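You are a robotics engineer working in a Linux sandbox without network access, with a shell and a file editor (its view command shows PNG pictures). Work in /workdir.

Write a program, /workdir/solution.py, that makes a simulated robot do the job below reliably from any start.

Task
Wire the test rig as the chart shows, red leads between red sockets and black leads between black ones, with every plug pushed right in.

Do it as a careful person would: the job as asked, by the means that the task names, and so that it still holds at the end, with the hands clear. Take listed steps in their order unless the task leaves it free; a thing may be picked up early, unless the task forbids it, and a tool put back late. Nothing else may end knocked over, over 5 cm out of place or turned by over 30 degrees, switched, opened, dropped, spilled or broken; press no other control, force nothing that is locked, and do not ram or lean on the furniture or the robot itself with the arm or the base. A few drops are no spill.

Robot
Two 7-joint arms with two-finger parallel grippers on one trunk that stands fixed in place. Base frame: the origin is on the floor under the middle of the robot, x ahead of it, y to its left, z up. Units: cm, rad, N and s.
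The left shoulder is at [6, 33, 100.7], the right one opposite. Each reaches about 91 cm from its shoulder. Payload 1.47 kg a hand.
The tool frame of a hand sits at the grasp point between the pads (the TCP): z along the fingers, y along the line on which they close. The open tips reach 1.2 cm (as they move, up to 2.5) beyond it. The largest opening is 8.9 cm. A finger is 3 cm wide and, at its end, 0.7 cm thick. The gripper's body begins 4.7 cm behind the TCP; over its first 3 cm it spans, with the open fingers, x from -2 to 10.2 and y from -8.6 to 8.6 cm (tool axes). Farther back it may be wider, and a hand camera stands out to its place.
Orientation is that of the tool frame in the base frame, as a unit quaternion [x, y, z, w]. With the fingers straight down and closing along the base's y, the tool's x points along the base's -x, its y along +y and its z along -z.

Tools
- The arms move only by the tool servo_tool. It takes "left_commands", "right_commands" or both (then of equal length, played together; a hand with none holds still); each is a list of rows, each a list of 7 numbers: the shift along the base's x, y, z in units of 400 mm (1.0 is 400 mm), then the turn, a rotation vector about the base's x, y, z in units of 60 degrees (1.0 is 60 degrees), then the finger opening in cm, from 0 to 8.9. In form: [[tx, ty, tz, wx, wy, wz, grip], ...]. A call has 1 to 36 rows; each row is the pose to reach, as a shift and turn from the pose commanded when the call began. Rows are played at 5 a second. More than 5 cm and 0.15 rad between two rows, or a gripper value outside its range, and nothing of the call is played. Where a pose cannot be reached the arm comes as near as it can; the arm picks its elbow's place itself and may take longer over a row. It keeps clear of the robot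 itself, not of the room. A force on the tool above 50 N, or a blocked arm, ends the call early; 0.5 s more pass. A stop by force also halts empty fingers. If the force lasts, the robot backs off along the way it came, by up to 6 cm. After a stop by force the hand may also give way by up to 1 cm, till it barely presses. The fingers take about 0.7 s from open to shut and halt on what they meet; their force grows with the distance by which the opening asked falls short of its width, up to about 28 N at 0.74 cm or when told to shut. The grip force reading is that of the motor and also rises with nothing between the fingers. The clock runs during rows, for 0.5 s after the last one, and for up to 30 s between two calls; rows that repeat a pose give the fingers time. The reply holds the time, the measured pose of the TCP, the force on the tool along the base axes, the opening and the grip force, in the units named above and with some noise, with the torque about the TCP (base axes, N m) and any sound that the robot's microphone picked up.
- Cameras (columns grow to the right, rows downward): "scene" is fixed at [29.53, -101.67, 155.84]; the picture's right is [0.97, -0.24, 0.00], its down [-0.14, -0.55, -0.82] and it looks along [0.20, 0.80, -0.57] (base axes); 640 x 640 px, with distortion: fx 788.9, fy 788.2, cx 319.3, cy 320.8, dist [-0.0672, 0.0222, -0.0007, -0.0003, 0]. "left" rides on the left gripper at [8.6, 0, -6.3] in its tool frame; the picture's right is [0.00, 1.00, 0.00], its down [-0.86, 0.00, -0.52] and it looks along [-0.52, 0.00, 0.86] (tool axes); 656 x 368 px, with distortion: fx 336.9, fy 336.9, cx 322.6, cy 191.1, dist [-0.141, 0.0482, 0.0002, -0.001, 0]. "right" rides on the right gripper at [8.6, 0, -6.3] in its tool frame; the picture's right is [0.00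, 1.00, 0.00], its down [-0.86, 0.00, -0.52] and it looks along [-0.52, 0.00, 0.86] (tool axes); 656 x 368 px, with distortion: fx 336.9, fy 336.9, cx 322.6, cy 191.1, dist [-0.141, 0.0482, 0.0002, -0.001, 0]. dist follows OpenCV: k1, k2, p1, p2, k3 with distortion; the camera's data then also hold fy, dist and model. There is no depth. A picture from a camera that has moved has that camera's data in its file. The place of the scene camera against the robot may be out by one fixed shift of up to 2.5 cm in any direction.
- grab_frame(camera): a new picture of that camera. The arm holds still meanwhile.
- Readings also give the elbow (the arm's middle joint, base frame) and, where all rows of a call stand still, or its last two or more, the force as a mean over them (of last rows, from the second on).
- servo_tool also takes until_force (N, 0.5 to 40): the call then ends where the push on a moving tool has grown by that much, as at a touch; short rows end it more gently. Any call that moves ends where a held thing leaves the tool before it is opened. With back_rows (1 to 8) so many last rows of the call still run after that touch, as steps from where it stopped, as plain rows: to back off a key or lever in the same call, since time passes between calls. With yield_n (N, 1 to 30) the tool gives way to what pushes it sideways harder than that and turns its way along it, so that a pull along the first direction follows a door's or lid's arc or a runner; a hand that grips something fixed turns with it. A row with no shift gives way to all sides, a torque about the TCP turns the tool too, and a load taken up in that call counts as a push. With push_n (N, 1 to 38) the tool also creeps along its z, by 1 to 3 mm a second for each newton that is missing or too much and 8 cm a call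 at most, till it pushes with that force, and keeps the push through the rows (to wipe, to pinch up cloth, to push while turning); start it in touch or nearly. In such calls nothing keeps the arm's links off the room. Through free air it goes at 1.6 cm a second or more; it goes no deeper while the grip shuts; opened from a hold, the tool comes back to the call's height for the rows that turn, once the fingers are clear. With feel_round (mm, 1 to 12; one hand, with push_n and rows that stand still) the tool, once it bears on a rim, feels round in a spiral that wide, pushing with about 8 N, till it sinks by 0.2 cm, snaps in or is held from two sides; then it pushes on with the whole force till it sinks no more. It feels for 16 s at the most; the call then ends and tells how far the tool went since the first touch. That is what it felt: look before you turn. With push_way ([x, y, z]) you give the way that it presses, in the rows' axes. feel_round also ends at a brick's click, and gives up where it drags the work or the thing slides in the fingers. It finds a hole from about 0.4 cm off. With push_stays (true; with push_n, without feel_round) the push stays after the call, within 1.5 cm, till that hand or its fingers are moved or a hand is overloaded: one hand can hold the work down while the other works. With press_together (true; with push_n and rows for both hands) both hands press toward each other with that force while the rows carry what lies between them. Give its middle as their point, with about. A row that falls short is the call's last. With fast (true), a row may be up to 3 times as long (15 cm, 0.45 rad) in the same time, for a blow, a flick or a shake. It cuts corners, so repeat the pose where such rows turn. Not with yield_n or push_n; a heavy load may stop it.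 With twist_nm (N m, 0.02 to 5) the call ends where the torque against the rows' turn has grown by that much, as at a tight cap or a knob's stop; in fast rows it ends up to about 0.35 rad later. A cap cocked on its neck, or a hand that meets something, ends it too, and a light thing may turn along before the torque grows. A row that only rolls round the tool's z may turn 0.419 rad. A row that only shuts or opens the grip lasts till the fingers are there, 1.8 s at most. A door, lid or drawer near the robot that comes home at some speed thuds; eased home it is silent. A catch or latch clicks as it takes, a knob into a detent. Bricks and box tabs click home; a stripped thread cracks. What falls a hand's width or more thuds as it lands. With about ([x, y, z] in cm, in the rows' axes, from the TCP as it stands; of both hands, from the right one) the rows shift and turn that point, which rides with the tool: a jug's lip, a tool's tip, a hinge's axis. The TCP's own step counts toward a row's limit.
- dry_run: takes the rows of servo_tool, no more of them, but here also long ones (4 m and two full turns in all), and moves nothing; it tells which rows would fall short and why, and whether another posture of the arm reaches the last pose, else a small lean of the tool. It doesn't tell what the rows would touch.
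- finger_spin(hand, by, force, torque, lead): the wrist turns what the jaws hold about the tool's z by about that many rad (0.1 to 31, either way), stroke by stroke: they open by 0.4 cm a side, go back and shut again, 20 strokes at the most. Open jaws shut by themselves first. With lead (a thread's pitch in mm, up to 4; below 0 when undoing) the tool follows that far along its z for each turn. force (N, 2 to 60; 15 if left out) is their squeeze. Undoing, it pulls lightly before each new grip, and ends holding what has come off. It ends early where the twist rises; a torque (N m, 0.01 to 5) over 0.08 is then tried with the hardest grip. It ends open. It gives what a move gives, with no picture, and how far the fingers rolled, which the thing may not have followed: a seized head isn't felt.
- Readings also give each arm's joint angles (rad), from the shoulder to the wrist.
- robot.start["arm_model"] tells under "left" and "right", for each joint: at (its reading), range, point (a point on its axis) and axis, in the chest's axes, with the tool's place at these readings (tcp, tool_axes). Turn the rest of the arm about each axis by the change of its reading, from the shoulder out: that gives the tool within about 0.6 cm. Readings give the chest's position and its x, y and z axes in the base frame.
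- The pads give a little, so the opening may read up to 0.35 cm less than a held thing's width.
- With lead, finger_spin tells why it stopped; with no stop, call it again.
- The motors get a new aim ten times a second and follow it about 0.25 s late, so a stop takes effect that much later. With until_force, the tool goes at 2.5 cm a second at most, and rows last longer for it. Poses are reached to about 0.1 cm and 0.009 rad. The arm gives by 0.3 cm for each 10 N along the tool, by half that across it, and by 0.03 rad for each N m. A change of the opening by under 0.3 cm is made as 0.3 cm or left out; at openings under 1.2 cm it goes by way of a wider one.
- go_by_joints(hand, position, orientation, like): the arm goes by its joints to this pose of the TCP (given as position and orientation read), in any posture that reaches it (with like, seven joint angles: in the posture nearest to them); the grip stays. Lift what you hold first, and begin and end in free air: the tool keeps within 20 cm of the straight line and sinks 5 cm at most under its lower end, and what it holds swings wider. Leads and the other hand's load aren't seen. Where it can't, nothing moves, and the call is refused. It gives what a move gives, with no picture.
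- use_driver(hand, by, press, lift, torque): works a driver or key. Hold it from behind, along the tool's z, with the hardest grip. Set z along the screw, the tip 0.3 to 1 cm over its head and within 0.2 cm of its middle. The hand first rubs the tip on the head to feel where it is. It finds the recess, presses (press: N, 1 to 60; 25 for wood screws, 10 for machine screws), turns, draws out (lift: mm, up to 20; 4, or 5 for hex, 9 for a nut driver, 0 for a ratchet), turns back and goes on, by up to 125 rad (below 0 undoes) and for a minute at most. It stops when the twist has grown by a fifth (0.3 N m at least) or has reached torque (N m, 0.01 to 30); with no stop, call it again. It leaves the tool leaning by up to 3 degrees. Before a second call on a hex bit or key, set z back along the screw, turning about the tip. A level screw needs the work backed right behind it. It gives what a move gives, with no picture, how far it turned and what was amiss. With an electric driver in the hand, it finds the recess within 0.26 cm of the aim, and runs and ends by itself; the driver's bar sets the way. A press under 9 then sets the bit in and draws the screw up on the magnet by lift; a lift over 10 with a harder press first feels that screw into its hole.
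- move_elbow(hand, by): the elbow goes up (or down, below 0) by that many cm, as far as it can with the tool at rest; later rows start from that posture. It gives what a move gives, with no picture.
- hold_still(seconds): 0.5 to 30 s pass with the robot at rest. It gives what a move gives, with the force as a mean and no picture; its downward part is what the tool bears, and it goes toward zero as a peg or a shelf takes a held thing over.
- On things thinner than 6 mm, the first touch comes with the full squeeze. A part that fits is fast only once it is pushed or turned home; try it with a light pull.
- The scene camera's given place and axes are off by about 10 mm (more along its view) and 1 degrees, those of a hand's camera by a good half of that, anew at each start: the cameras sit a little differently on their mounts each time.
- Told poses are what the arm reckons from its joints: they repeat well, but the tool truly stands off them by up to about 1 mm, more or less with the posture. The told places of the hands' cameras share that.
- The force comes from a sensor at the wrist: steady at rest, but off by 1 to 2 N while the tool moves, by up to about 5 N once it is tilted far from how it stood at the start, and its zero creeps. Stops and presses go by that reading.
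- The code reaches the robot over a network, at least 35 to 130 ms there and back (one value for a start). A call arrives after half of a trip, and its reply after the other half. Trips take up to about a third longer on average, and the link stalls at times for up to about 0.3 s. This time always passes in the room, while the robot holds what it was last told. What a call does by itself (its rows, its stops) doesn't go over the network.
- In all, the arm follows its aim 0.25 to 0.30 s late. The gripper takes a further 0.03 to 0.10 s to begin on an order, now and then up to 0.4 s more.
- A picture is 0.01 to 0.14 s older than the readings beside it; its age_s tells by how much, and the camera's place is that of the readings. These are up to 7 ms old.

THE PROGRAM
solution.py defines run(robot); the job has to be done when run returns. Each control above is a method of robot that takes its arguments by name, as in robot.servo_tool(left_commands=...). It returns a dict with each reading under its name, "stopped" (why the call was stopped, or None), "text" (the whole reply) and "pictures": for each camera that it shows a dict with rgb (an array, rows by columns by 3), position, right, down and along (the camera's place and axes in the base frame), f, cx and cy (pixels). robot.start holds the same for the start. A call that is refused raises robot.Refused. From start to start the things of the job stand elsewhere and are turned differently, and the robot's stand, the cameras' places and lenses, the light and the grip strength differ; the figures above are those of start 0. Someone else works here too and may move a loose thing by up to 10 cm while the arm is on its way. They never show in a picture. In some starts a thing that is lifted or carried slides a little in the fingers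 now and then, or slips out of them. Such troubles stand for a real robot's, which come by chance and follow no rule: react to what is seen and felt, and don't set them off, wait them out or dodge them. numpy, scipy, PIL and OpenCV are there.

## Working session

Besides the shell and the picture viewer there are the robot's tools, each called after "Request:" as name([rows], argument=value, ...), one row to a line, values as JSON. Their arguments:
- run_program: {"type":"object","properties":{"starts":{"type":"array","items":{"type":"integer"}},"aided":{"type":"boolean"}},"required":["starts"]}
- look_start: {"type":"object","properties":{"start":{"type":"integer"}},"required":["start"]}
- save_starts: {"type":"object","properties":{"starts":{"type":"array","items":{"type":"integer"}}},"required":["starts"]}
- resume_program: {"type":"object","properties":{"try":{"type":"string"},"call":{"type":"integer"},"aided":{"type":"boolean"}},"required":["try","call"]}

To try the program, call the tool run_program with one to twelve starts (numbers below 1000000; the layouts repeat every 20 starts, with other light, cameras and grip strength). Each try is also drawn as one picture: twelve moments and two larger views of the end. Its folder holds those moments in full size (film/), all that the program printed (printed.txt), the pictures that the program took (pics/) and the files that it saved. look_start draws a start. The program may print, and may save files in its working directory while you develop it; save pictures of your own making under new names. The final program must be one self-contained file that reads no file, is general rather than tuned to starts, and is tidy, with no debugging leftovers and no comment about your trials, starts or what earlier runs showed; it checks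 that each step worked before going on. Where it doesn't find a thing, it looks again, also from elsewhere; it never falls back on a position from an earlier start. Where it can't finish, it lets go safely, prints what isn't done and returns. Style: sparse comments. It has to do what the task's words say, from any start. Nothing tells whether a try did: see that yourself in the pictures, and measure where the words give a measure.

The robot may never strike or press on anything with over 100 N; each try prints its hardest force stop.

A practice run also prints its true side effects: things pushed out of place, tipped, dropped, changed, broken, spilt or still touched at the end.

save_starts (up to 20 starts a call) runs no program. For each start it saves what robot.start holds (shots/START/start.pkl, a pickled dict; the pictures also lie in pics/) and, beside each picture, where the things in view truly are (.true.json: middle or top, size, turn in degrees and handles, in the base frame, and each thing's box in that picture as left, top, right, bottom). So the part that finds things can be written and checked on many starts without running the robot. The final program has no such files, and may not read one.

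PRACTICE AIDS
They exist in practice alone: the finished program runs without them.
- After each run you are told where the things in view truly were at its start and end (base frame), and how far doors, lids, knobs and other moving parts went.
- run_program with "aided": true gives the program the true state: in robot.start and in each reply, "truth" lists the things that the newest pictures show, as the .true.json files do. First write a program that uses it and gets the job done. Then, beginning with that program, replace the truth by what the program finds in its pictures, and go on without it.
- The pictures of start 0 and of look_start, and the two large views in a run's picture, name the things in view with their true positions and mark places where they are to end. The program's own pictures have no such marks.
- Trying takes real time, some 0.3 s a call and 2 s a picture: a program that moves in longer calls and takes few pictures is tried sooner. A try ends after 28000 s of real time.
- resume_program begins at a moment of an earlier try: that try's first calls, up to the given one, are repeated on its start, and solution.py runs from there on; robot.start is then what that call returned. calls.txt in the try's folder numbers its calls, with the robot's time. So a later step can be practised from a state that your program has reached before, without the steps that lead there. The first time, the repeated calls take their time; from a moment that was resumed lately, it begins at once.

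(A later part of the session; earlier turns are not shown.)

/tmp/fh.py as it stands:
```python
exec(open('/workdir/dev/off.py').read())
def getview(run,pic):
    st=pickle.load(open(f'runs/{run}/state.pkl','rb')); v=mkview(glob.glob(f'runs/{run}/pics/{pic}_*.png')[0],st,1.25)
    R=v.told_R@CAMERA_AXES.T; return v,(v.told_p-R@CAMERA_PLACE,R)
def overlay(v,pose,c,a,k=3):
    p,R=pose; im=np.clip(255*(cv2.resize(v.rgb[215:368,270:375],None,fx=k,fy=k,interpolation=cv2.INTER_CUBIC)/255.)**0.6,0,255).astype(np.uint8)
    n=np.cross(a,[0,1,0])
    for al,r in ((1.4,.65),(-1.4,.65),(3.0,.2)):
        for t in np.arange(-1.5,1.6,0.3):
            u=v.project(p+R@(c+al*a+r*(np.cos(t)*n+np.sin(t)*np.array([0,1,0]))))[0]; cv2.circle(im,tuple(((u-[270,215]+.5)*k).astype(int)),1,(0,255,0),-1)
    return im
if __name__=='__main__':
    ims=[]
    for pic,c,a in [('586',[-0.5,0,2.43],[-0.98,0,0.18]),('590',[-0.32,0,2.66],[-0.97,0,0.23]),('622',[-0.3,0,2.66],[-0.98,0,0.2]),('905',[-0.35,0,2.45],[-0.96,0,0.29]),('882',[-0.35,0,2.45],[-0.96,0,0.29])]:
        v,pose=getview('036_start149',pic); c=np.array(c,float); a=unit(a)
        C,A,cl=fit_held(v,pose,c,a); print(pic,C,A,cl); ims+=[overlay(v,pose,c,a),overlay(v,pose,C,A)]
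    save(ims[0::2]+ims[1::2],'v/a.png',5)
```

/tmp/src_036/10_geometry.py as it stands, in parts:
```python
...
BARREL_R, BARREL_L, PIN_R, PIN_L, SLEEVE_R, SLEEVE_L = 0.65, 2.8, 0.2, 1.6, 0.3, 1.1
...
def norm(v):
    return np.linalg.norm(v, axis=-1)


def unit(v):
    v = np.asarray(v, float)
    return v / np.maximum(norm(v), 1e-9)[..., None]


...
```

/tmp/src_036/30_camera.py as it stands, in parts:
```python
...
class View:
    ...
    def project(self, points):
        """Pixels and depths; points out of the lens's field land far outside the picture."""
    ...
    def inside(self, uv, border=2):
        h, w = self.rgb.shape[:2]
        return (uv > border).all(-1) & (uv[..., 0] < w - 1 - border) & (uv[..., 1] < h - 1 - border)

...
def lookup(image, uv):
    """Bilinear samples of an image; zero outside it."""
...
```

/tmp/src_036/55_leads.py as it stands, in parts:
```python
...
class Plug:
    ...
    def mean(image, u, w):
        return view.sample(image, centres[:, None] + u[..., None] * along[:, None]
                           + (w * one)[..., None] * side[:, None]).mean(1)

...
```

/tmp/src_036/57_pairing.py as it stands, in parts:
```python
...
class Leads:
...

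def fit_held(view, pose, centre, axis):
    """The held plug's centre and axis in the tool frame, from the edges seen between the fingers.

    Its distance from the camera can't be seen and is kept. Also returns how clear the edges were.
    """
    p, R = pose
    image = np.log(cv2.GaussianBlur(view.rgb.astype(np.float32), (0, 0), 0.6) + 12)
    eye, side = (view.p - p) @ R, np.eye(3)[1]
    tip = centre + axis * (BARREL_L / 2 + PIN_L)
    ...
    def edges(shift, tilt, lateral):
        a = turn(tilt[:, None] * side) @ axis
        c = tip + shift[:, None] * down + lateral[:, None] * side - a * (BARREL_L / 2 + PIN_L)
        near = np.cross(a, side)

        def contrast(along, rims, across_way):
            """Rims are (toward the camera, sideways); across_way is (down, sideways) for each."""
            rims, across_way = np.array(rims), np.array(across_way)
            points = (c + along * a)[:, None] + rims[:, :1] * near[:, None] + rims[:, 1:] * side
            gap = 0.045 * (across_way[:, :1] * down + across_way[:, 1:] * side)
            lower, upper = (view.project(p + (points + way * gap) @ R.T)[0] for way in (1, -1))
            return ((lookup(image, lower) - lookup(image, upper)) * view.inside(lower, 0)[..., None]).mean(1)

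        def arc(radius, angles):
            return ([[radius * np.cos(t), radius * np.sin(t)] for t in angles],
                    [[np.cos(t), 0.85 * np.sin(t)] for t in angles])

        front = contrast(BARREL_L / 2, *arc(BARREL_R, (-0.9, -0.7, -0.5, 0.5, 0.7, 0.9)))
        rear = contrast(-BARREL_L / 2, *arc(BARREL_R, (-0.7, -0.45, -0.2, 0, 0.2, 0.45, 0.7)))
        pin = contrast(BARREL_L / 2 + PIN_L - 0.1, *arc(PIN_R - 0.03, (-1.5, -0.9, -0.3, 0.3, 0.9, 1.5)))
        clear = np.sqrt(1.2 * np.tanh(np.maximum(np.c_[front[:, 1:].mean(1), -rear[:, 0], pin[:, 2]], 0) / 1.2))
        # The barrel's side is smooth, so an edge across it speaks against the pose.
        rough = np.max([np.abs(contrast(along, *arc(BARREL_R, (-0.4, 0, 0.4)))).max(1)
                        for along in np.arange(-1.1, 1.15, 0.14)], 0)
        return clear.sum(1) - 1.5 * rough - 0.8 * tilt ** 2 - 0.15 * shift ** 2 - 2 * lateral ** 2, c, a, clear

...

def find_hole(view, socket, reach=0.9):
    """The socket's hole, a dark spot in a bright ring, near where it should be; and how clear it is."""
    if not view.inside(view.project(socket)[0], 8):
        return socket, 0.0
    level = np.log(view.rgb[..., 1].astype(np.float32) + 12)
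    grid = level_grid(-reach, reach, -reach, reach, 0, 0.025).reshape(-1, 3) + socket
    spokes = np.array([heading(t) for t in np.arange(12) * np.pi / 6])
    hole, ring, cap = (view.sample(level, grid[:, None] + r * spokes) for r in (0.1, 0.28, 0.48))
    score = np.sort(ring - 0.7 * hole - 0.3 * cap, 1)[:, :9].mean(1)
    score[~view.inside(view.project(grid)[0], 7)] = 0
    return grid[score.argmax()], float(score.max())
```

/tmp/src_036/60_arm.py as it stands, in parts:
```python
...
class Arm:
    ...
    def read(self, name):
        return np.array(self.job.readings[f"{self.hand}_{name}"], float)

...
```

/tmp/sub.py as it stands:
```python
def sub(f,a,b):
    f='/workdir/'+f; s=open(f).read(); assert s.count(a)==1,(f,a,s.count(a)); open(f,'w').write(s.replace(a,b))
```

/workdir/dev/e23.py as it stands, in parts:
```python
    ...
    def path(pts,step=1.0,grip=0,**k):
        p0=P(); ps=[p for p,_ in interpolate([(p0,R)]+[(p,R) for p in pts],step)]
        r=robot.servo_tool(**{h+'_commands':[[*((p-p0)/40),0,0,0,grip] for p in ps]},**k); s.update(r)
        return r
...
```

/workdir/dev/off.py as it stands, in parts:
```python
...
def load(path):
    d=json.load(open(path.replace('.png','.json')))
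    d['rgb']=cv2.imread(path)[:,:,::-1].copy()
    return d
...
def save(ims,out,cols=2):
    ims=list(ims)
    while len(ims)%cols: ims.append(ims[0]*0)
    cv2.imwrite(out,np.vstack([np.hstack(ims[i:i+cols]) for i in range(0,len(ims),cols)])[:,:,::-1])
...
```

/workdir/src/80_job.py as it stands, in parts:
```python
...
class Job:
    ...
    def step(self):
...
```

View /workdir/v/a.png

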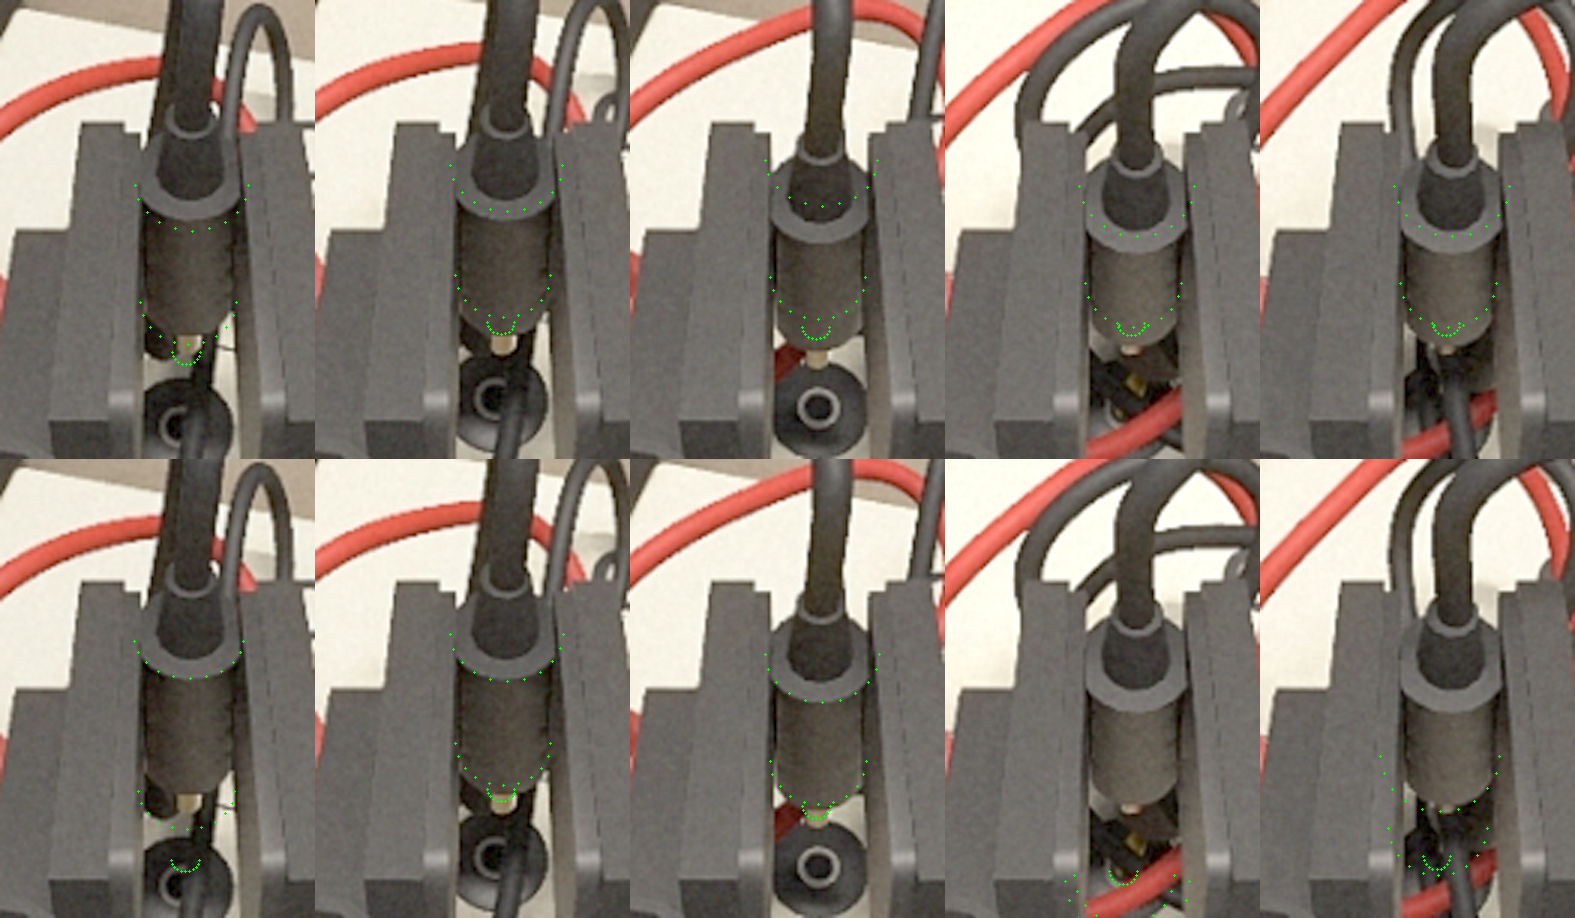

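```bash
cd /workdir; export OMP_NUM_THREADS=1 OPENBLAS_NUM_THREADS=1; python /tmp/st2.py | head -3; cat > /tmp/mkheld.py <<'E'
exec(open('/tmp/fh.py').read().split("if __name__")[0])
rows=pickle.load(open('/tmp/held.pkl','rb')); out=[]
for run,port,col,ax,ce,seq in rows:
    if run[:3] not in ('036','027','035','034'): continue
    c=ce.copy(); a=unit(ax); 
    for k,s in enumerate(seq):
        if 'pic' not in s: continue
        f=f'runs/{run}/pics/'+s['pic']
        if not os.path.exists(f): continue
        nxt=next((x for x in seq[k+1:] if 'snap' in x),None)
        out.append(dict(run=run,pic=s['pic'].split('_')[0],col=col,c=c*[1,0,1],a=unit(a*[1,0,1]),n=s['n'],k=k,ok=bool(nxt and nxt['snap'])))
        if s['clear'].sum()>1.25+2*s['tilt'] and s['tilt']<0.25 and norm(s['dc'])<0.6: c=c+s['dc']; a=s['axis']
print(len(out),sum(o['n']>0 for o in out)); pickle.dump(out,open('/tmp/heldset.pkl','wb'))
v,pose=getview('036_start149','622'); t=time.time(); fit_held(v,pose,out[0]['c'],out[0]['a']); print(time.time()-t)
for pic in ('586','590','622','905','882'):
    v,pose=getview('036_start149',pic); print(pic); print(v.rgb[322:340:2,332].tolist())
E
python /tmp/mkheld.py; df -h /workdir | tail -1
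```

```text
r 237 first tilt>0.1 3 >0.2 0 rejected 0
  second looks 44 disagree 1
    036_start156 WOOFER 0.18 [('520', 0.05, 1.7), ('522', 0.19, 2.2), ('524', 0.24, 1.6), True]
423 56
0.2712855339050293
586
[[41, 33, 26], [37, 29, 23], [41, 29, 15], [93, 75, 42], [89, 71, 39], [81, 69, 46], [63, 59, 46], [64, 58, 51], [66, 61, 54]]
590
[[35, 29, 21], [37, 32, 23], [43, 29, 13], [111, 84, 50], [107, 83, 49], [103, 87, 61], [5, 0, 0], [8, 5, 3], [7, 6, 5]]
622
[[41, 35, 26], [44, 35, 28], [37, 32, 24], [41, 35, 29], [44, 36, 29], [91, 75, 50], [116, 93, 56], [118, 101, 70], [29, 24, 11]]
905
[[59, 54, 41], [55, 48, 39], [57, 50, 40], [62, 52, 43], [95, 77, 58], [126, 105, 84], [18, 11, 4], [24, 15, 13], [20, 14, 7]]
882
[[53, 46, 36], [58, 50, 42], [57, 52, 44], [50, 44, 37], [76, 63, 46], [94, 81, 68], [13, 10, 10], [9, 7, 5], [7, 5, 5]]
/dev/vda        252G  5.8G   76G   8% /
```

```bash
cd /workdir; export OMP_NUM_THREADS=1 OPENBLAS_NUM_THREADS=1; cat > /tmp/e1.py <<'E'
exec(open('/tmp/sub.py').read())
f='src/57_pairing.py'
sub(f,"""            return ((lookup(image, lower) - lookup(image, upper)) * view.inside(lower, 0)[..., None]).mean(1)
""","""            return (lookup(image, lower) - lookup(image, upper)) * view.inside(lower, 0)[..., None]
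""")
sub(f,"""        clear = np.sqrt(1.2 * np.tanh(np.maximum(np.c_[front[:, 1:].mean(1), -rear[:, 0], pin[:, 2]], 0) / 1.2))
""","""        # What lies behind the plug is mostly lighter than it, but may be a black socket or cord.
        steps = [np.maximum(front[..., 1:].mean(2), -0.6 * front.max(2) - 0.05), -rear[..., 0],
                 np.maximum(pin[..., 2], -0.7 * pin[..., 1] - 0.05)]
        clear = np.sqrt(1.2 * np.tanh(np.maximum(np.array([step.mean(1) for step in steps]).T, 0) / 1.2))
""")
sub(f,"""(-0.4, 0, 0.4)))).max(1)
""","""(-0.4, 0, 0.4))).mean(1)).max(1)
""")
sub(f,"0.8 * tilt ** 2 - 0.15 * shift ** 2","0.8 * tilt ** 2 - 0.25 * shift ** 2")
E
python /tmp/e1.py; python /tmp/fh.py; cat > /tmp/cmp.py <<'E'
exec(open('/tmp/fh.py').read().split("if __name__")[0])
new=fit_held
if sys.argv[1]=='old':
    s=open('/tmp/src_036/57_pairing.py').read(); exec(s[s.index('def fit_held'):s.index('def find_hole')])
S=pickle.load(open('/tmp/heldset.pkl','rb')); R=[]
for o in S:
    v,pose=getview(o['run'],o['pic']); R.append(fit_held(v,pose,o['c'],o['a']))
pickle.dump(R,open(f'/tmp/fit_{sys.argv[1]}.pkl','wb'))
E
python /tmp/cmp.py old & python /tmp/cmp.py new; wait
cat > /tmp/cmp2.py <<'E'
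exec(open('/tmp/fh.py').read().split("if __name__")[0])
S=pickle.load(open('/tmp/heldset.pkl','rb')); A=pickle.load(open('/tmp/fit_old.pkl','rb')); B=pickle.load(open('/tmp/fit_new.pkl','rb'))
d=np.array([norm(a[0]+3*a[1]-b[0]-3*b[1]) for a,b in zip(A,B)]); t=np.array([norm(a[1]-b[1]) for a,b in zip(A,B)])
print(np.percentile(d,[50,90,95,98]),np.percentile(t,[50,90,95,98]))
bad=np.flatnonzero((d>0.12)|(t>0.08)); print(len(bad)); ims=[];ims2=[]
for i in bad[np.argsort(-d[bad])][int(sys.argv[1]):int(sys.argv[1])+16]:
    o=S[i]; print(o['run'],o['pic'],o['col'],o['n'],o['ok'],'d %.2f'%d[i],'prior %.2f old %.2f new %.2f'%(o['a'][2],A[i][1][2],B[i][1][2]),A[i][2],B[i][2])
    v,pose=getview(o['run'],o['pic']); ims.append(overlay(v,pose,*A[i][:2],2)); ims2.append(overlay(v,pose,*B[i][:2],2))
while len(ims)%8: ims.append(ims[0]*0); ims2.append(ims[0]*0)
save(ims[:8]+ims2[:8]+ims[8:]+ims2[8:],'v/a.png',8)
E
python /tmp/cmp2.py 0
```

```text
586 [-0.46  0.    2.51] [-0.99  0.    0.17] [0.65 0.81 0.57]
590 [-0.51  0.02  2.56] [-0.99  0.    0.16] [0.66 0.76 0.86]
622 [-0.53  0.    2.34] [-0.98  0.    0.21] [0.76 0.76 0.56]
905 [-0.52  0.    2.29] [-0.97  0.    0.25] [0.64 0.73 0.7 ]
882 [-0.52  0.    2.3 ] [-0.97  0.    0.25] [0.71 0.72 0.65]
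[0.   0.03 0.1  0.44] [0.   0.01 0.03 0.1 ]
21
036_start149 960 b 3 True d 1.74 prior 0.29 old 0.37 new 0.24 [0.6  0.5  0.61] [0.49 0.58 0.6 ]
036_start156 520 r 0 True d 1.21 prior 0.18 old 0.05 new 0.34 [0.49 0.64 0.53] [0.43 0.67 0.29]
036_start149 905 b 1 False d 0.89 prior 0.29 old 0.56 new 0.25 [0.6  0.   0.78] [0.63 0.73 0.71]
036_start149 586 b 0 False d 0.75 prior 0.18 old -0.03 new 0.17 [0.8  0.8  0.47] [0.65 0.81 0.57]
036_start149 882 b 0 False d 0.75 prior 0.29 old 0.33 new 0.26 [0.57 0.77 0.49] [0.71 0.75 0.62]
036_start149 588 b 0 False d 0.73 prior -0.02 old 0.23 new 0.05 [0.51 0.9  0.65] [0.58 0.89 0.75]
036_start149 958 b 3 True d 0.65 prior 0.29 old 0.51 new 0.23 [0.67 0.   0.72] [0.53 0.69 0.77]
036_start149 648 b 2 False d 0.65 prior -0.02 old -0.36 new 0.09 [0.41 0.43 0.53] [0.59 0.39 0.68]
036_start149 650 b 2 False d 0.52 prior -0.02 old -0.20 new 0.09 [0.81 0.25 0.57] [0.58 0.4  0.63]
036_start149 677 b 3 False d 0.33 prior -0.02 old -0.12 new 0.00 [0.32 0.5  0.67] [0.43 0.41 0.72]
036_start149 590 b 0 False d 0.33 prior -0.02 old 0.08 new 0.16 [0.74 0.72 0.54] [0.65 0.75 0.85]
036_start147 722 b 0 False d 0.28 prior 0.28 old 0.29 new 0.23 [0.44 0.73 0.59] [0.63 0.61 0.68]
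036_start147 362 r 1 True d 0.27 prior 0.17 old 0.23 new 0.16 [0.55 0.78 0.51] [0.68 0.79 0.73]
027_start132 334 b 0 True d 0.21 prior 0.18 old 0.21 new 0.15 [0.98 0.88 0.56] [0.82 0.83 0.76]
027_start120 502 b 0 True d 0.20 prior 0.18 old 0.08 new 0.02 [0.64 0.6  0.39] [0.65 0.6  0.58]
036_start149 730 b 0 False d 0.19 prior 0.18 old 0.20 new 0.16 [0.64 0.74 0.57] [0.88 0.81 0.79]
```

View /workdir/v/a.png

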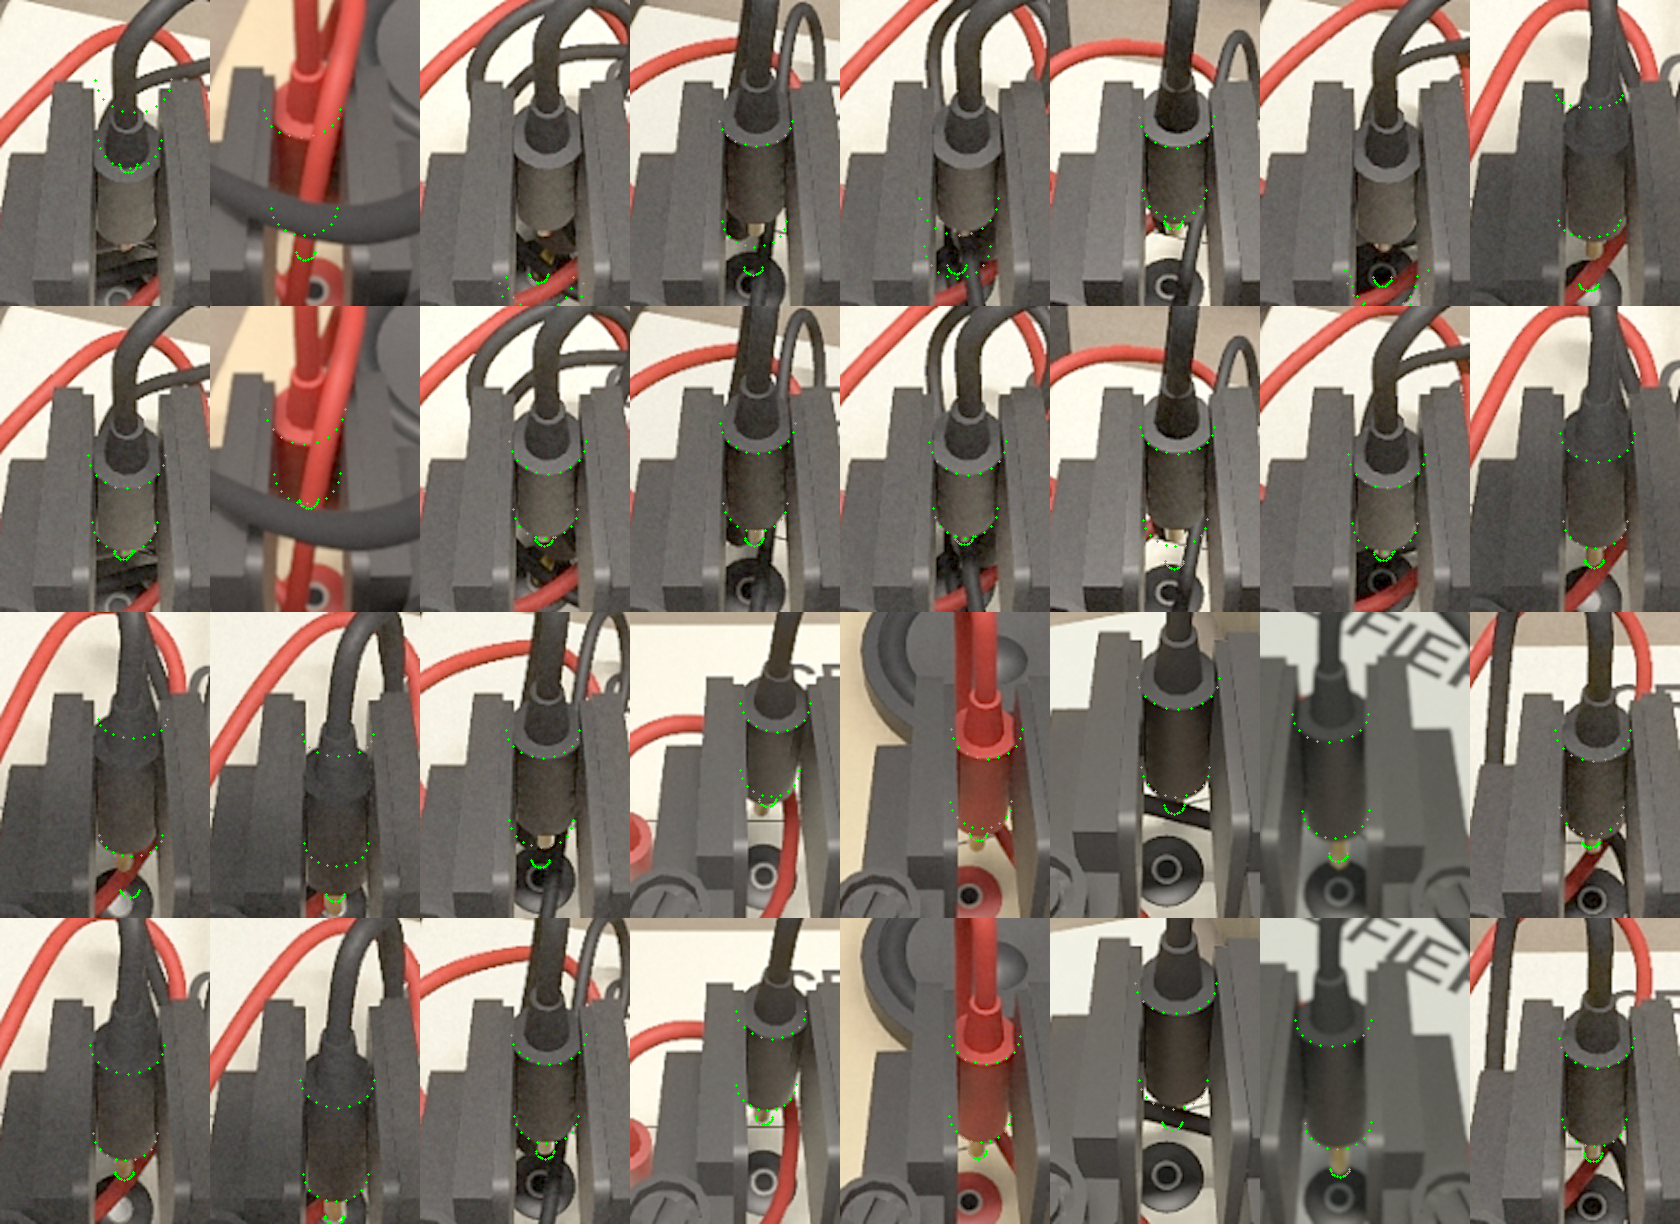

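```bash
cd /workdir; export OMP_NUM_THREADS=1 OPENBLAS_NUM_THREADS=1; cat > /tmp/e1.py <<'E'
s=open('src/57_pairing.py').read()
a=s.index("        def contrast(along"); b=s.index("        return clear.sum(1)")
s=s[:a]+'''        def contrast(along, radius, angles):
            """The step in colour across points of a rim, and the colour on its upper side."""
            cos, sin = np.cos(angles)[:, None], np.sin(angles)[:, None]
            points = (c + along * a)[:, None] + radius * (cos * near[:, None] + sin * side)
            gap = 0.045 * (cos * down + 0.85 * sin * side)
            lower, upper = (view.project(p + (points + way * gap) @ R.T)[0] for way in (1, -1))
            colour = lookup(image, upper)
            return (lookup(image, lower) - colour) * view.inside(lower, 0)[..., None], colour

        front, _ = contrast(BARREL_L / 2, BARREL_R, (-0.9, -0.7, -0.5, 0.5, 0.7, 0.9))
        rear, _ = contrast(-BARREL_L / 2, BARREL_R, (-0.7, -0.45, -0.2, 0, 0.2, 0.45, 0.7))
        pin, colour = contrast(BARREL_L / 2 + PIN_L - 0.1, PIN_R - 0.03, (-1.5, -0.9, -0.3, 0.3, 0.9, 1.5))
        brass = np.clip(5 * (colour[..., 0] - colour[..., 2]) - 0.6, 0, 1)
        # What lies behind the plug is mostly lighter than it, but may be a black socket or cord.
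        steps = [np.maximum(front[..., 1:].mean(2), -0.6 * front.max(2) - 0.05), -rear[..., 0],
                 np.maximum(pin[..., 2], -0.7 * brass * pin[..., 1] - 0.05)]
        clear = np.sqrt(1.2 * np.tanh(np.maximum(np.array([step.mean(1) for step in steps]).T, 0) / 1.2))
        # The barrel's side is smooth, so an edge across it speaks against the pose.
        rough = np.max([np.abs(contrast(along, BARREL_R, (-0.4, 0, 0.4))[0].mean(1)).max(1)
                        for along in np.arange(-1.1, 1.15, 0.14)], 0)
'''+s[b:]
open('src/57_pairing.py','w').write(s)
E
python /tmp/e1.py; python /tmp/fh.py; python /tmp/cmp.py new; python /tmp/cmp2.py 2
```

```text
586 [-0.46  0.    2.51] [-0.99  0.    0.17] [0.65 0.81 0.57]
590 [-0.51  0.02  2.56] [-0.99  0.    0.16] [0.66 0.76 0.86]
622 [-0.53  0.    2.34] [-0.98  0.    0.21] [0.76 0.76 0.56]
905 [-0.52  0.    2.29] [-0.97  0.    0.25] [0.64 0.73 0.69]
882 [-0.52  0.    2.3 ] [-0.97  0.    0.25] [0.71 0.72 0.65]
[0.   0.03 0.11 0.33] [0.   0.01 0.03 0.08]
21
036_start149 905 b 1 False d 0.89 prior 0.29 old 0.56 new 0.25 [0.6  0.   0.78] [0.63 0.73 0.7 ]
036_start149 882 b 0 False d 0.76 prior 0.29 old 0.33 new 0.26 [0.57 0.77 0.49] [0.73 0.74 0.59]
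036_start149 586 b 0 False d 0.75 prior 0.18 old -0.03 new 0.17 [0.8  0.8  0.47] [0.65 0.81 0.57]
036_start149 958 b 3 True d 0.65 prior 0.29 old 0.51 new 0.23 [0.67 0.   0.72] [0.53 0.69 0.77]
036_start149 648 b 2 False d 0.65 prior -0.02 old -0.36 new 0.09 [0.41 0.43 0.53] [0.59 0.39 0.68]
036_start149 650 b 2 False d 0.52 prior -0.02 old -0.20 new 0.09 [0.81 0.25 0.57] [0.58 0.4  0.63]
036_start149 677 b 3 False d 0.33 prior -0.02 old -0.12 new 0.00 [0.32 0.5  0.67] [0.43 0.41 0.72]
036_start149 590 b 0 False d 0.33 prior -0.02 old 0.08 new 0.16 [0.74 0.72 0.54] [0.65 0.75 0.85]
036_start147 722 b 0 False d 0.28 prior 0.28 old 0.29 new 0.23 [0.44 0.73 0.59] [0.63 0.61 0.68]
036_start147 362 r 1 True d 0.27 prior 0.17 old 0.23 new 0.16 [0.55 0.78 0.51] [0.68 0.79 0.73]
036_start149 588 b 0 False d 0.27 prior -0.02 old 0.23 new 0.16 [0.51 0.9  0.65] [0.46 0.89 0.82]
027_start132 334 b 0 True d 0.20 prior 0.18 old 0.21 new 0.15 [0.98 0.88 0.56] [0.88 0.76 0.69]
027_start120 502 b 0 True d 0.20 prior 0.18 old 0.08 new 0.02 [0.64 0.6  0.39] [0.65 0.6  0.58]
036_start149 730 b 0 False d 0.19 prior 0.18 old 0.20 new 0.16 [0.64 0.74 0.57] [0.88 0.81 0.79]
027_start114 361 b 1 True d 0.16 prior 0.17 old -0.10 new -0.05 [0.73 0.65 0.51] [0.83 0.67 0.54]
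036_start149 622 b 1 False d 0.15 prior -0.02 old 0.23 new 0.19 [0.58 0.75 0.38] [0.67 0.76 0.62]
```

View /workdir/v/a.png

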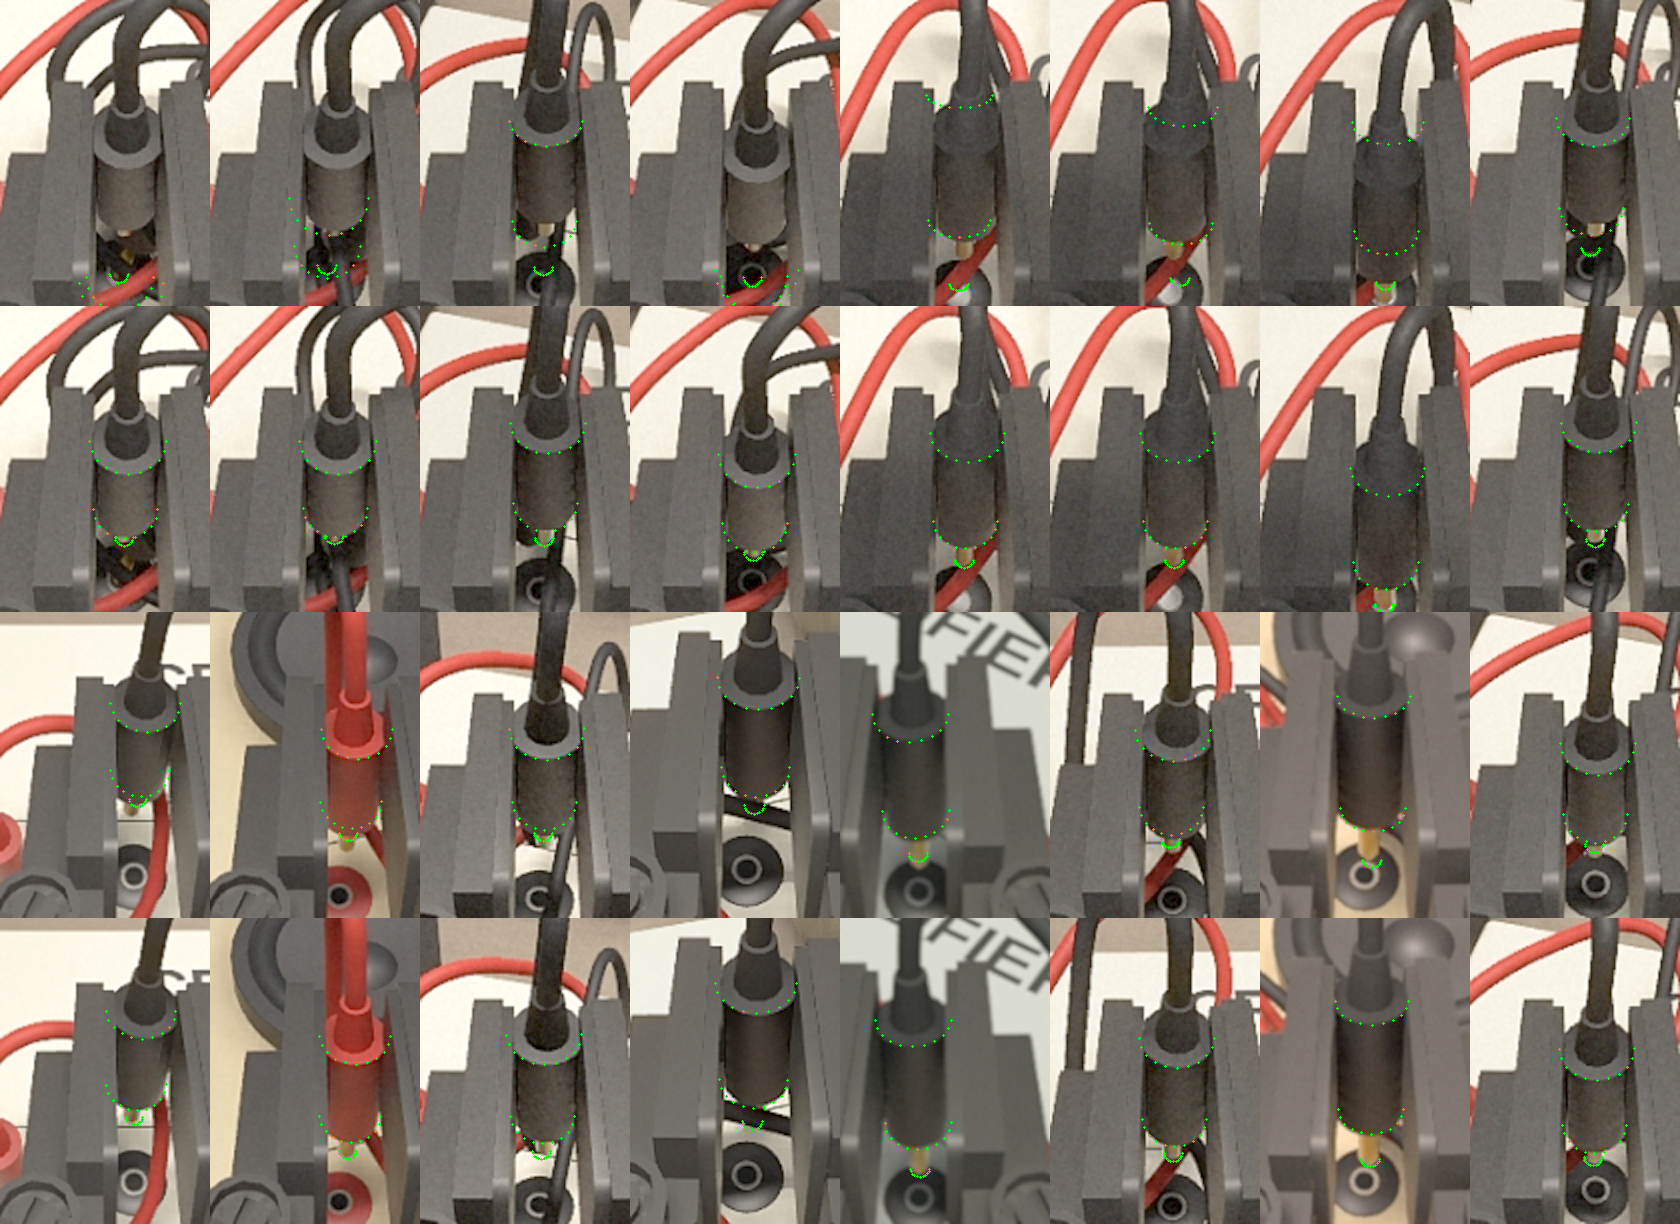

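```bash
cd /workdir; grep -h -B1 "no longer where" runs/036_start*/log.txt runs/027_start*/log.txt | grep -v "^--" | head -0; for f in runs/036_start*/log.txt runs/027_start*/log.txt; do awk -v f=$f '/^NEAR/{n=$0} /no longer where/{print substr(f,6,12), n}' $f; done | cut -c1-170; grep -n "def refine" -A16 src/55_leads.py; grep -n "def fit_plug" -A32 src/55_leads.py; grep -n "def cord_distance" -B1 -A8 src/50_world.py; python /tmp/cov.py | cut -c1-100
```

```text
036_start140 NEAR b[52.06 32.07 74.59][-0.61  0.79  0.  ]0.93 -> b[51.63 32.66 75.43][-0.55  0.71 -0.44]0.54
036_start149 NEAR b[33.03 18.96 74.55][-0.88  0.47 -0.07]0.90 -> None
036_start149 NEAR b[33.04 18.95 74.54][-0.88  0.47 -0.04]0.91 -> None
036_start149 NEAR b[42.8  -1.43 84.88][-0.24  0.76  0.61]0.58 -> None
036_start149 NEAR b[37.47 15.27 78.23][ 0.06 -0.64 -0.77]0.63 -> None
036_start149 NEAR b[35.97 20.93 74.6 ][ 0.55  0.84 -0.06]0.77 -> b[35.92 20.98 74.62][0.52 0.85 0.1 ]0.50
036_start156 NEAR b[50.04 47.25 74.99][-0.52  0.86 -0.02]0.60 -> b[50.16 47.24 75.37][-0.49  0.87  0.03]0.44
036_start176 NEAR b[48.28 46.54 74.66][-0.36  0.93  0.01]0.71 -> b[48.32 46.52 74.74][-0.36  0.93  0.02]0.43
027_start126 NEAR b[ 58.15 -15.65  74.96][-0.45  0.86 -0.24]0.85 -> b[ 57.62 -15.4   75.37][-0.73  0.57  0.37]0.67
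19:    def refine(self, near, eye, bench):
20-        """Take in a fit made from close by, which tells little of the distance; False if it is not this plug."""
21-        ray, offset = unit(self.centre - eye), near.centre - self.centre
22-        aside, agreement = offset - ray * (offset @ ray), near.axis @ self.axis
23-        plain = near.score > 0.5 and norm(offset) < 1.3 and agreement > 0.93
24-        shaded = near.score > 0.38 and self.score > 0.85 and norm(aside) < 0.6 and agreement > 0.88
25-        if not (plain or shaded):
26-            return False
27-        trust = np.clip((near.score - 0.4) / 0.3, 0, 1)
28-        centre, axis = self.centre + trust * (0.25 * offset + 0.75 * aside), unit(trust * near.axis + 0.5 * self.axis)
29-        lowest = bench + BARREL_R
30-        if abs(self.centre[2] - lowest + 0.05) < 0.3 and abs(self.axis[2]) < 0.12 and ray[2] < -0.5:
31-            centre, axis = centre + ray * (lowest - centre[2]) / ray[2], unit(axis * [1, 1, 0])
32-        self.centre, self.axis = centre, axis
33-        return True
34-
35-
100:def fit_plug(views, world, colour, centre, axis=None, reach=0.5):
101-    """The plug that best explains the views near a place; None if too few of them see it."""
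102-    ring = centre + np.r_[np.zeros((1, 3)), 1.2 * np.eye(3)[:2], -1.2 * np.eye(3)[:2]]
103-    weights = np.array([visibility(view, world, colour, ring).mean() ** 2 * view.scale ** 0.5 for view in views])
104-    order = [i for i in np.argsort(-weights)[:5] if weights[i] > 0.3 * views[i].scale ** 0.5]
105-    if len(order) < 2:
106-        return None
107-    random = np.random.default_rng(1)
108-
109-    def score(C, A, band):
110-        fits = np.array([plug_fit(views[i], colour, C, A, band) for i in order])
111-        sunk = np.maximum(world.bench + 0.5 - C[:, 2] + 1.2 * np.abs(A[:, 2]), 0)
112-        return weights[order] @ fits / weights[order].sum() - 0.3 * sunk - 0.02 * np.abs(A[:, 2])
113-
114-    count = 700
115-    C = centre + random.normal(size=(count, 3)) * reach * [0.6, 0.6, 0.5]
116-    A = unit(random.normal(size=(count, 3)) * [1, 1, 0.6] if axis is None
117-             else axis + 0.25 * random.normal(size=(count, 3)))
118-    for spread, band in ((0.3, 0.3), (0.22, 0.28), (0.16, 0.25), (0.12, 0.22), (0.08, 0.2), (0.05, 0.2), (0.035, 0.2)):
119-        best = np.argsort(-score(C, A, band))[:24 if spread > 0.1 else 10]
120-        pick = np.r_[best, random.choice(best, 240)]
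121-        noise = random.normal(size=(2, len(pick), 3)) * (np.arange(len(pick)) >= len(best))[:, None]
122-        C, A = C[pick] + spread * noise[0], unit(A[pick] + 0.7 * spread * noise[1])
123-    scores = score(C, A, 0.2)
124-    best = np.argsort(-scores)[:20]
125-    best = best[A[best] @ A[best[0]] > 0.9]
126-    return Plug(colour, C[best].mean(0), unit(A[best].mean(0)), float(scores.max()))
127-
128-
129-def plug_seeds(views, world, colour):
130-    """Places where the views agree on something as thick as a barrel."""
131-    row = np.array(list(world.sockets.values()))
132-    heights = world.bench + np.arange(0.6, 13, 0.3)
127-
128:    def cord_distance(self, points):
129-        """To the cords that stand up from the sockets."""
130-        rising = [place + z * UP for place in self.plugged for z in (4, 7)]
131-        if not rising:
132-            return np.full(points.shape[:-1], 20.0)
133-        return np.minimum(cKDTree(np.r_[self.arches, rising]).query(points, distance_upper_bound=20)[0], 20)
134-
135-    def dark_sides(self, view):
136-        """The pixels that show the black sides of the amplifier and the crossover."""
0 1 25 first fail 18 second fail 6
1 1.5 13 first fail 4 second fail 1
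1.5 2 21 first fail 7 second fail 3
2 3 76 first fail 6 second fail 1
3 999 302 first fail 19 second fail 8
['026_start101', 5, 'WOOFERr', 0.7, 0.5, 'TWEETERr', 'xx!']
['026_start107', 24, 'INb', 0.5, 0.4, 'INr', 'xx!']
['026_start109', 14, 'WOOFERr', 1.0, 0.4, 'HIGHr', '!']
['026_start113', 3, 'WOOFERr', 0.3, 0.4, 'TWEETERr', 'xx!']
['026_start113', 5, 'WOOFERb', 0.4, 0.2, 'HIGHr', 'xxxx!']
['026_start114', 8, 'WOOFERb', 0.2, 0.2, 'TWEETERr', 'x!']
['026_start115', 23, 'WOOFERb', 0.4, 0.3, 'TWEETERr', 'xx!']
['026_start115', 26, 'WOOFERr', 3.3, 0.3, 'TWEETERr', 'xxxxxxx']
['026_start115', 27, 'WOOFERr', 3.3, 0.3, 'TWEETERr', 'xxxxxxxx']
['026_start115', 28, 'WOOFERr', 3.8, 5.8, 'WOOFERb', 'xxxxxxxx']
['026_start115', 29, 'WOOFERr', 3.8, 5.8, 'WOOFERb', 'xxxxx']
['026_start115', 34, 'INb', 0.9, 0.8, 'INr', '!']
['026_start117', 6, 'WOOFERr', 0.3, 0.3, 'HIGHr', 'xxx!!']
['026_start119', 3, 'WOOFERr', 0.5, 0.4, 'TWEETERr', '!']
['026_start119', 4, 'LOWr', 9.2, 3.9, 'TWEETERr', 'xx!']
['026_start119', 9, 'WOOFERb', 1.1, 0.2, 'HIGHr', '!']
['027_start101', 5, 'WOOFERr', 0.5, 0.6, 'TWEETERr', 'x!']
['027_start101', 7, 'WOOFERb', 1.7, 0.3, 'TWEETERr', 'xx!']
['027_start114', 7, 'HIGHb', 1.0, 0.8, 'WOOFERr', 'x!']
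['027_start114', 8, 'WOOFERb', 0.4, 0.3, 'TWEETERb', 'x!']
['027_start115', 3, 'WOOFERb', 1.3, 0.4, 'TWEETERr', '!']
['027_start115', 12, 'OUTr', 22.5, 3.5, 'WOOFERr', 'xx!']
['027_start115', 14, 'INb', 1.3, 0.8, 'INr', '!']
['027_start120', 10, 'WOOFERb', 0.8, 0.7, 'TWEETERb', '!']
['027_start124', 3, 'WOOFERb', 0.5, 0.3, 'TWEETERr', 'x!']
['027_start126', 3, 'WOOFERb', 0.3, 0.5, 'TWEETERr', 'x!']
['027_start130', 7, 'HIGHb', 1.3, 1.1, 'HIGHr', '!']
['027_start131', 5, 'WOOFERr', 1.3, 0.2, 'TWEETERr', 'x!']
['027_start136', 3, 'WOOFERb', 0.6, 0.5, 'TWEETERr', '!']
['027_start136', 10, 'WOOFERr', 1.0, 0.4, 'TWEETERr', '!']
['027_start136', 16, 'INb', 0.5, 0.8, 'INr', '!']
['036_start140', 9, 'INb', 1.0, 0.3, 'INr', '!']
['036_start140', 14, 'WOOFERb', 1.0, 0.3, 'HIGHb', '!']
['036_start145', 3, 'WOOFERr', 1.1, 0.9, 'TWEETERr', 'x!']
['036_start145', 11, 'HIGHb', 0.8, 1.3, 'WOOFERr', 'x!']
['036_start146', 6, 'WOOFERb', 2.1, 3.2, 'WOOFERr', 'xx!']
['036_start146', 12, 'OUTr', 22.8, 3.4, 'LOWr', 'xx!']
['036_start149', 16, 'INb', 1.8, 3.1, 'INr', 'xxxx']
['036_start149', 17, 'INb', 1.6, 2.3, 'INr', 'xxx']
['036_start149', 20, 'INb', 1.1, 1.1, 'INr', 'xxx!']
['036_start152', 20, 'INb', 1.3, 1.0, 'INr', '!']
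['036_start153', 3, 'WOOFERr', 0.3, 0.1, 'TWEETERr', 'x!']
['036_start153', 5, 'WOOFERb', 0.4, 0.3, 'HIGHr', 'x!']
['036_start156', 3, 'WOOFERb', 0.6, 0.4, 'TWEETERr', 'x!']
['036_start156', 12, 'WOOFERr', 0.8, 0.3, 'TWEETERr', '!']
['036_start156', 20, 'INb', 0.7, 1.2, 'INr', '!']
['036_start156', 22, 'OUTb', 3.0, 5.7, 'INr', 'xx!']
['036_start159', 3, 'WOOFERr', 0.6, 0.6, 'TWEETERr', 'x!']
['036_start159', 8, 'WOOFERb', 0.5, 0.2, 'HIGHr', 'x!']
['036_start176', 3, 'WOOFERb', 0.5, 0.5, 'TWEETERr', 'x!']
```

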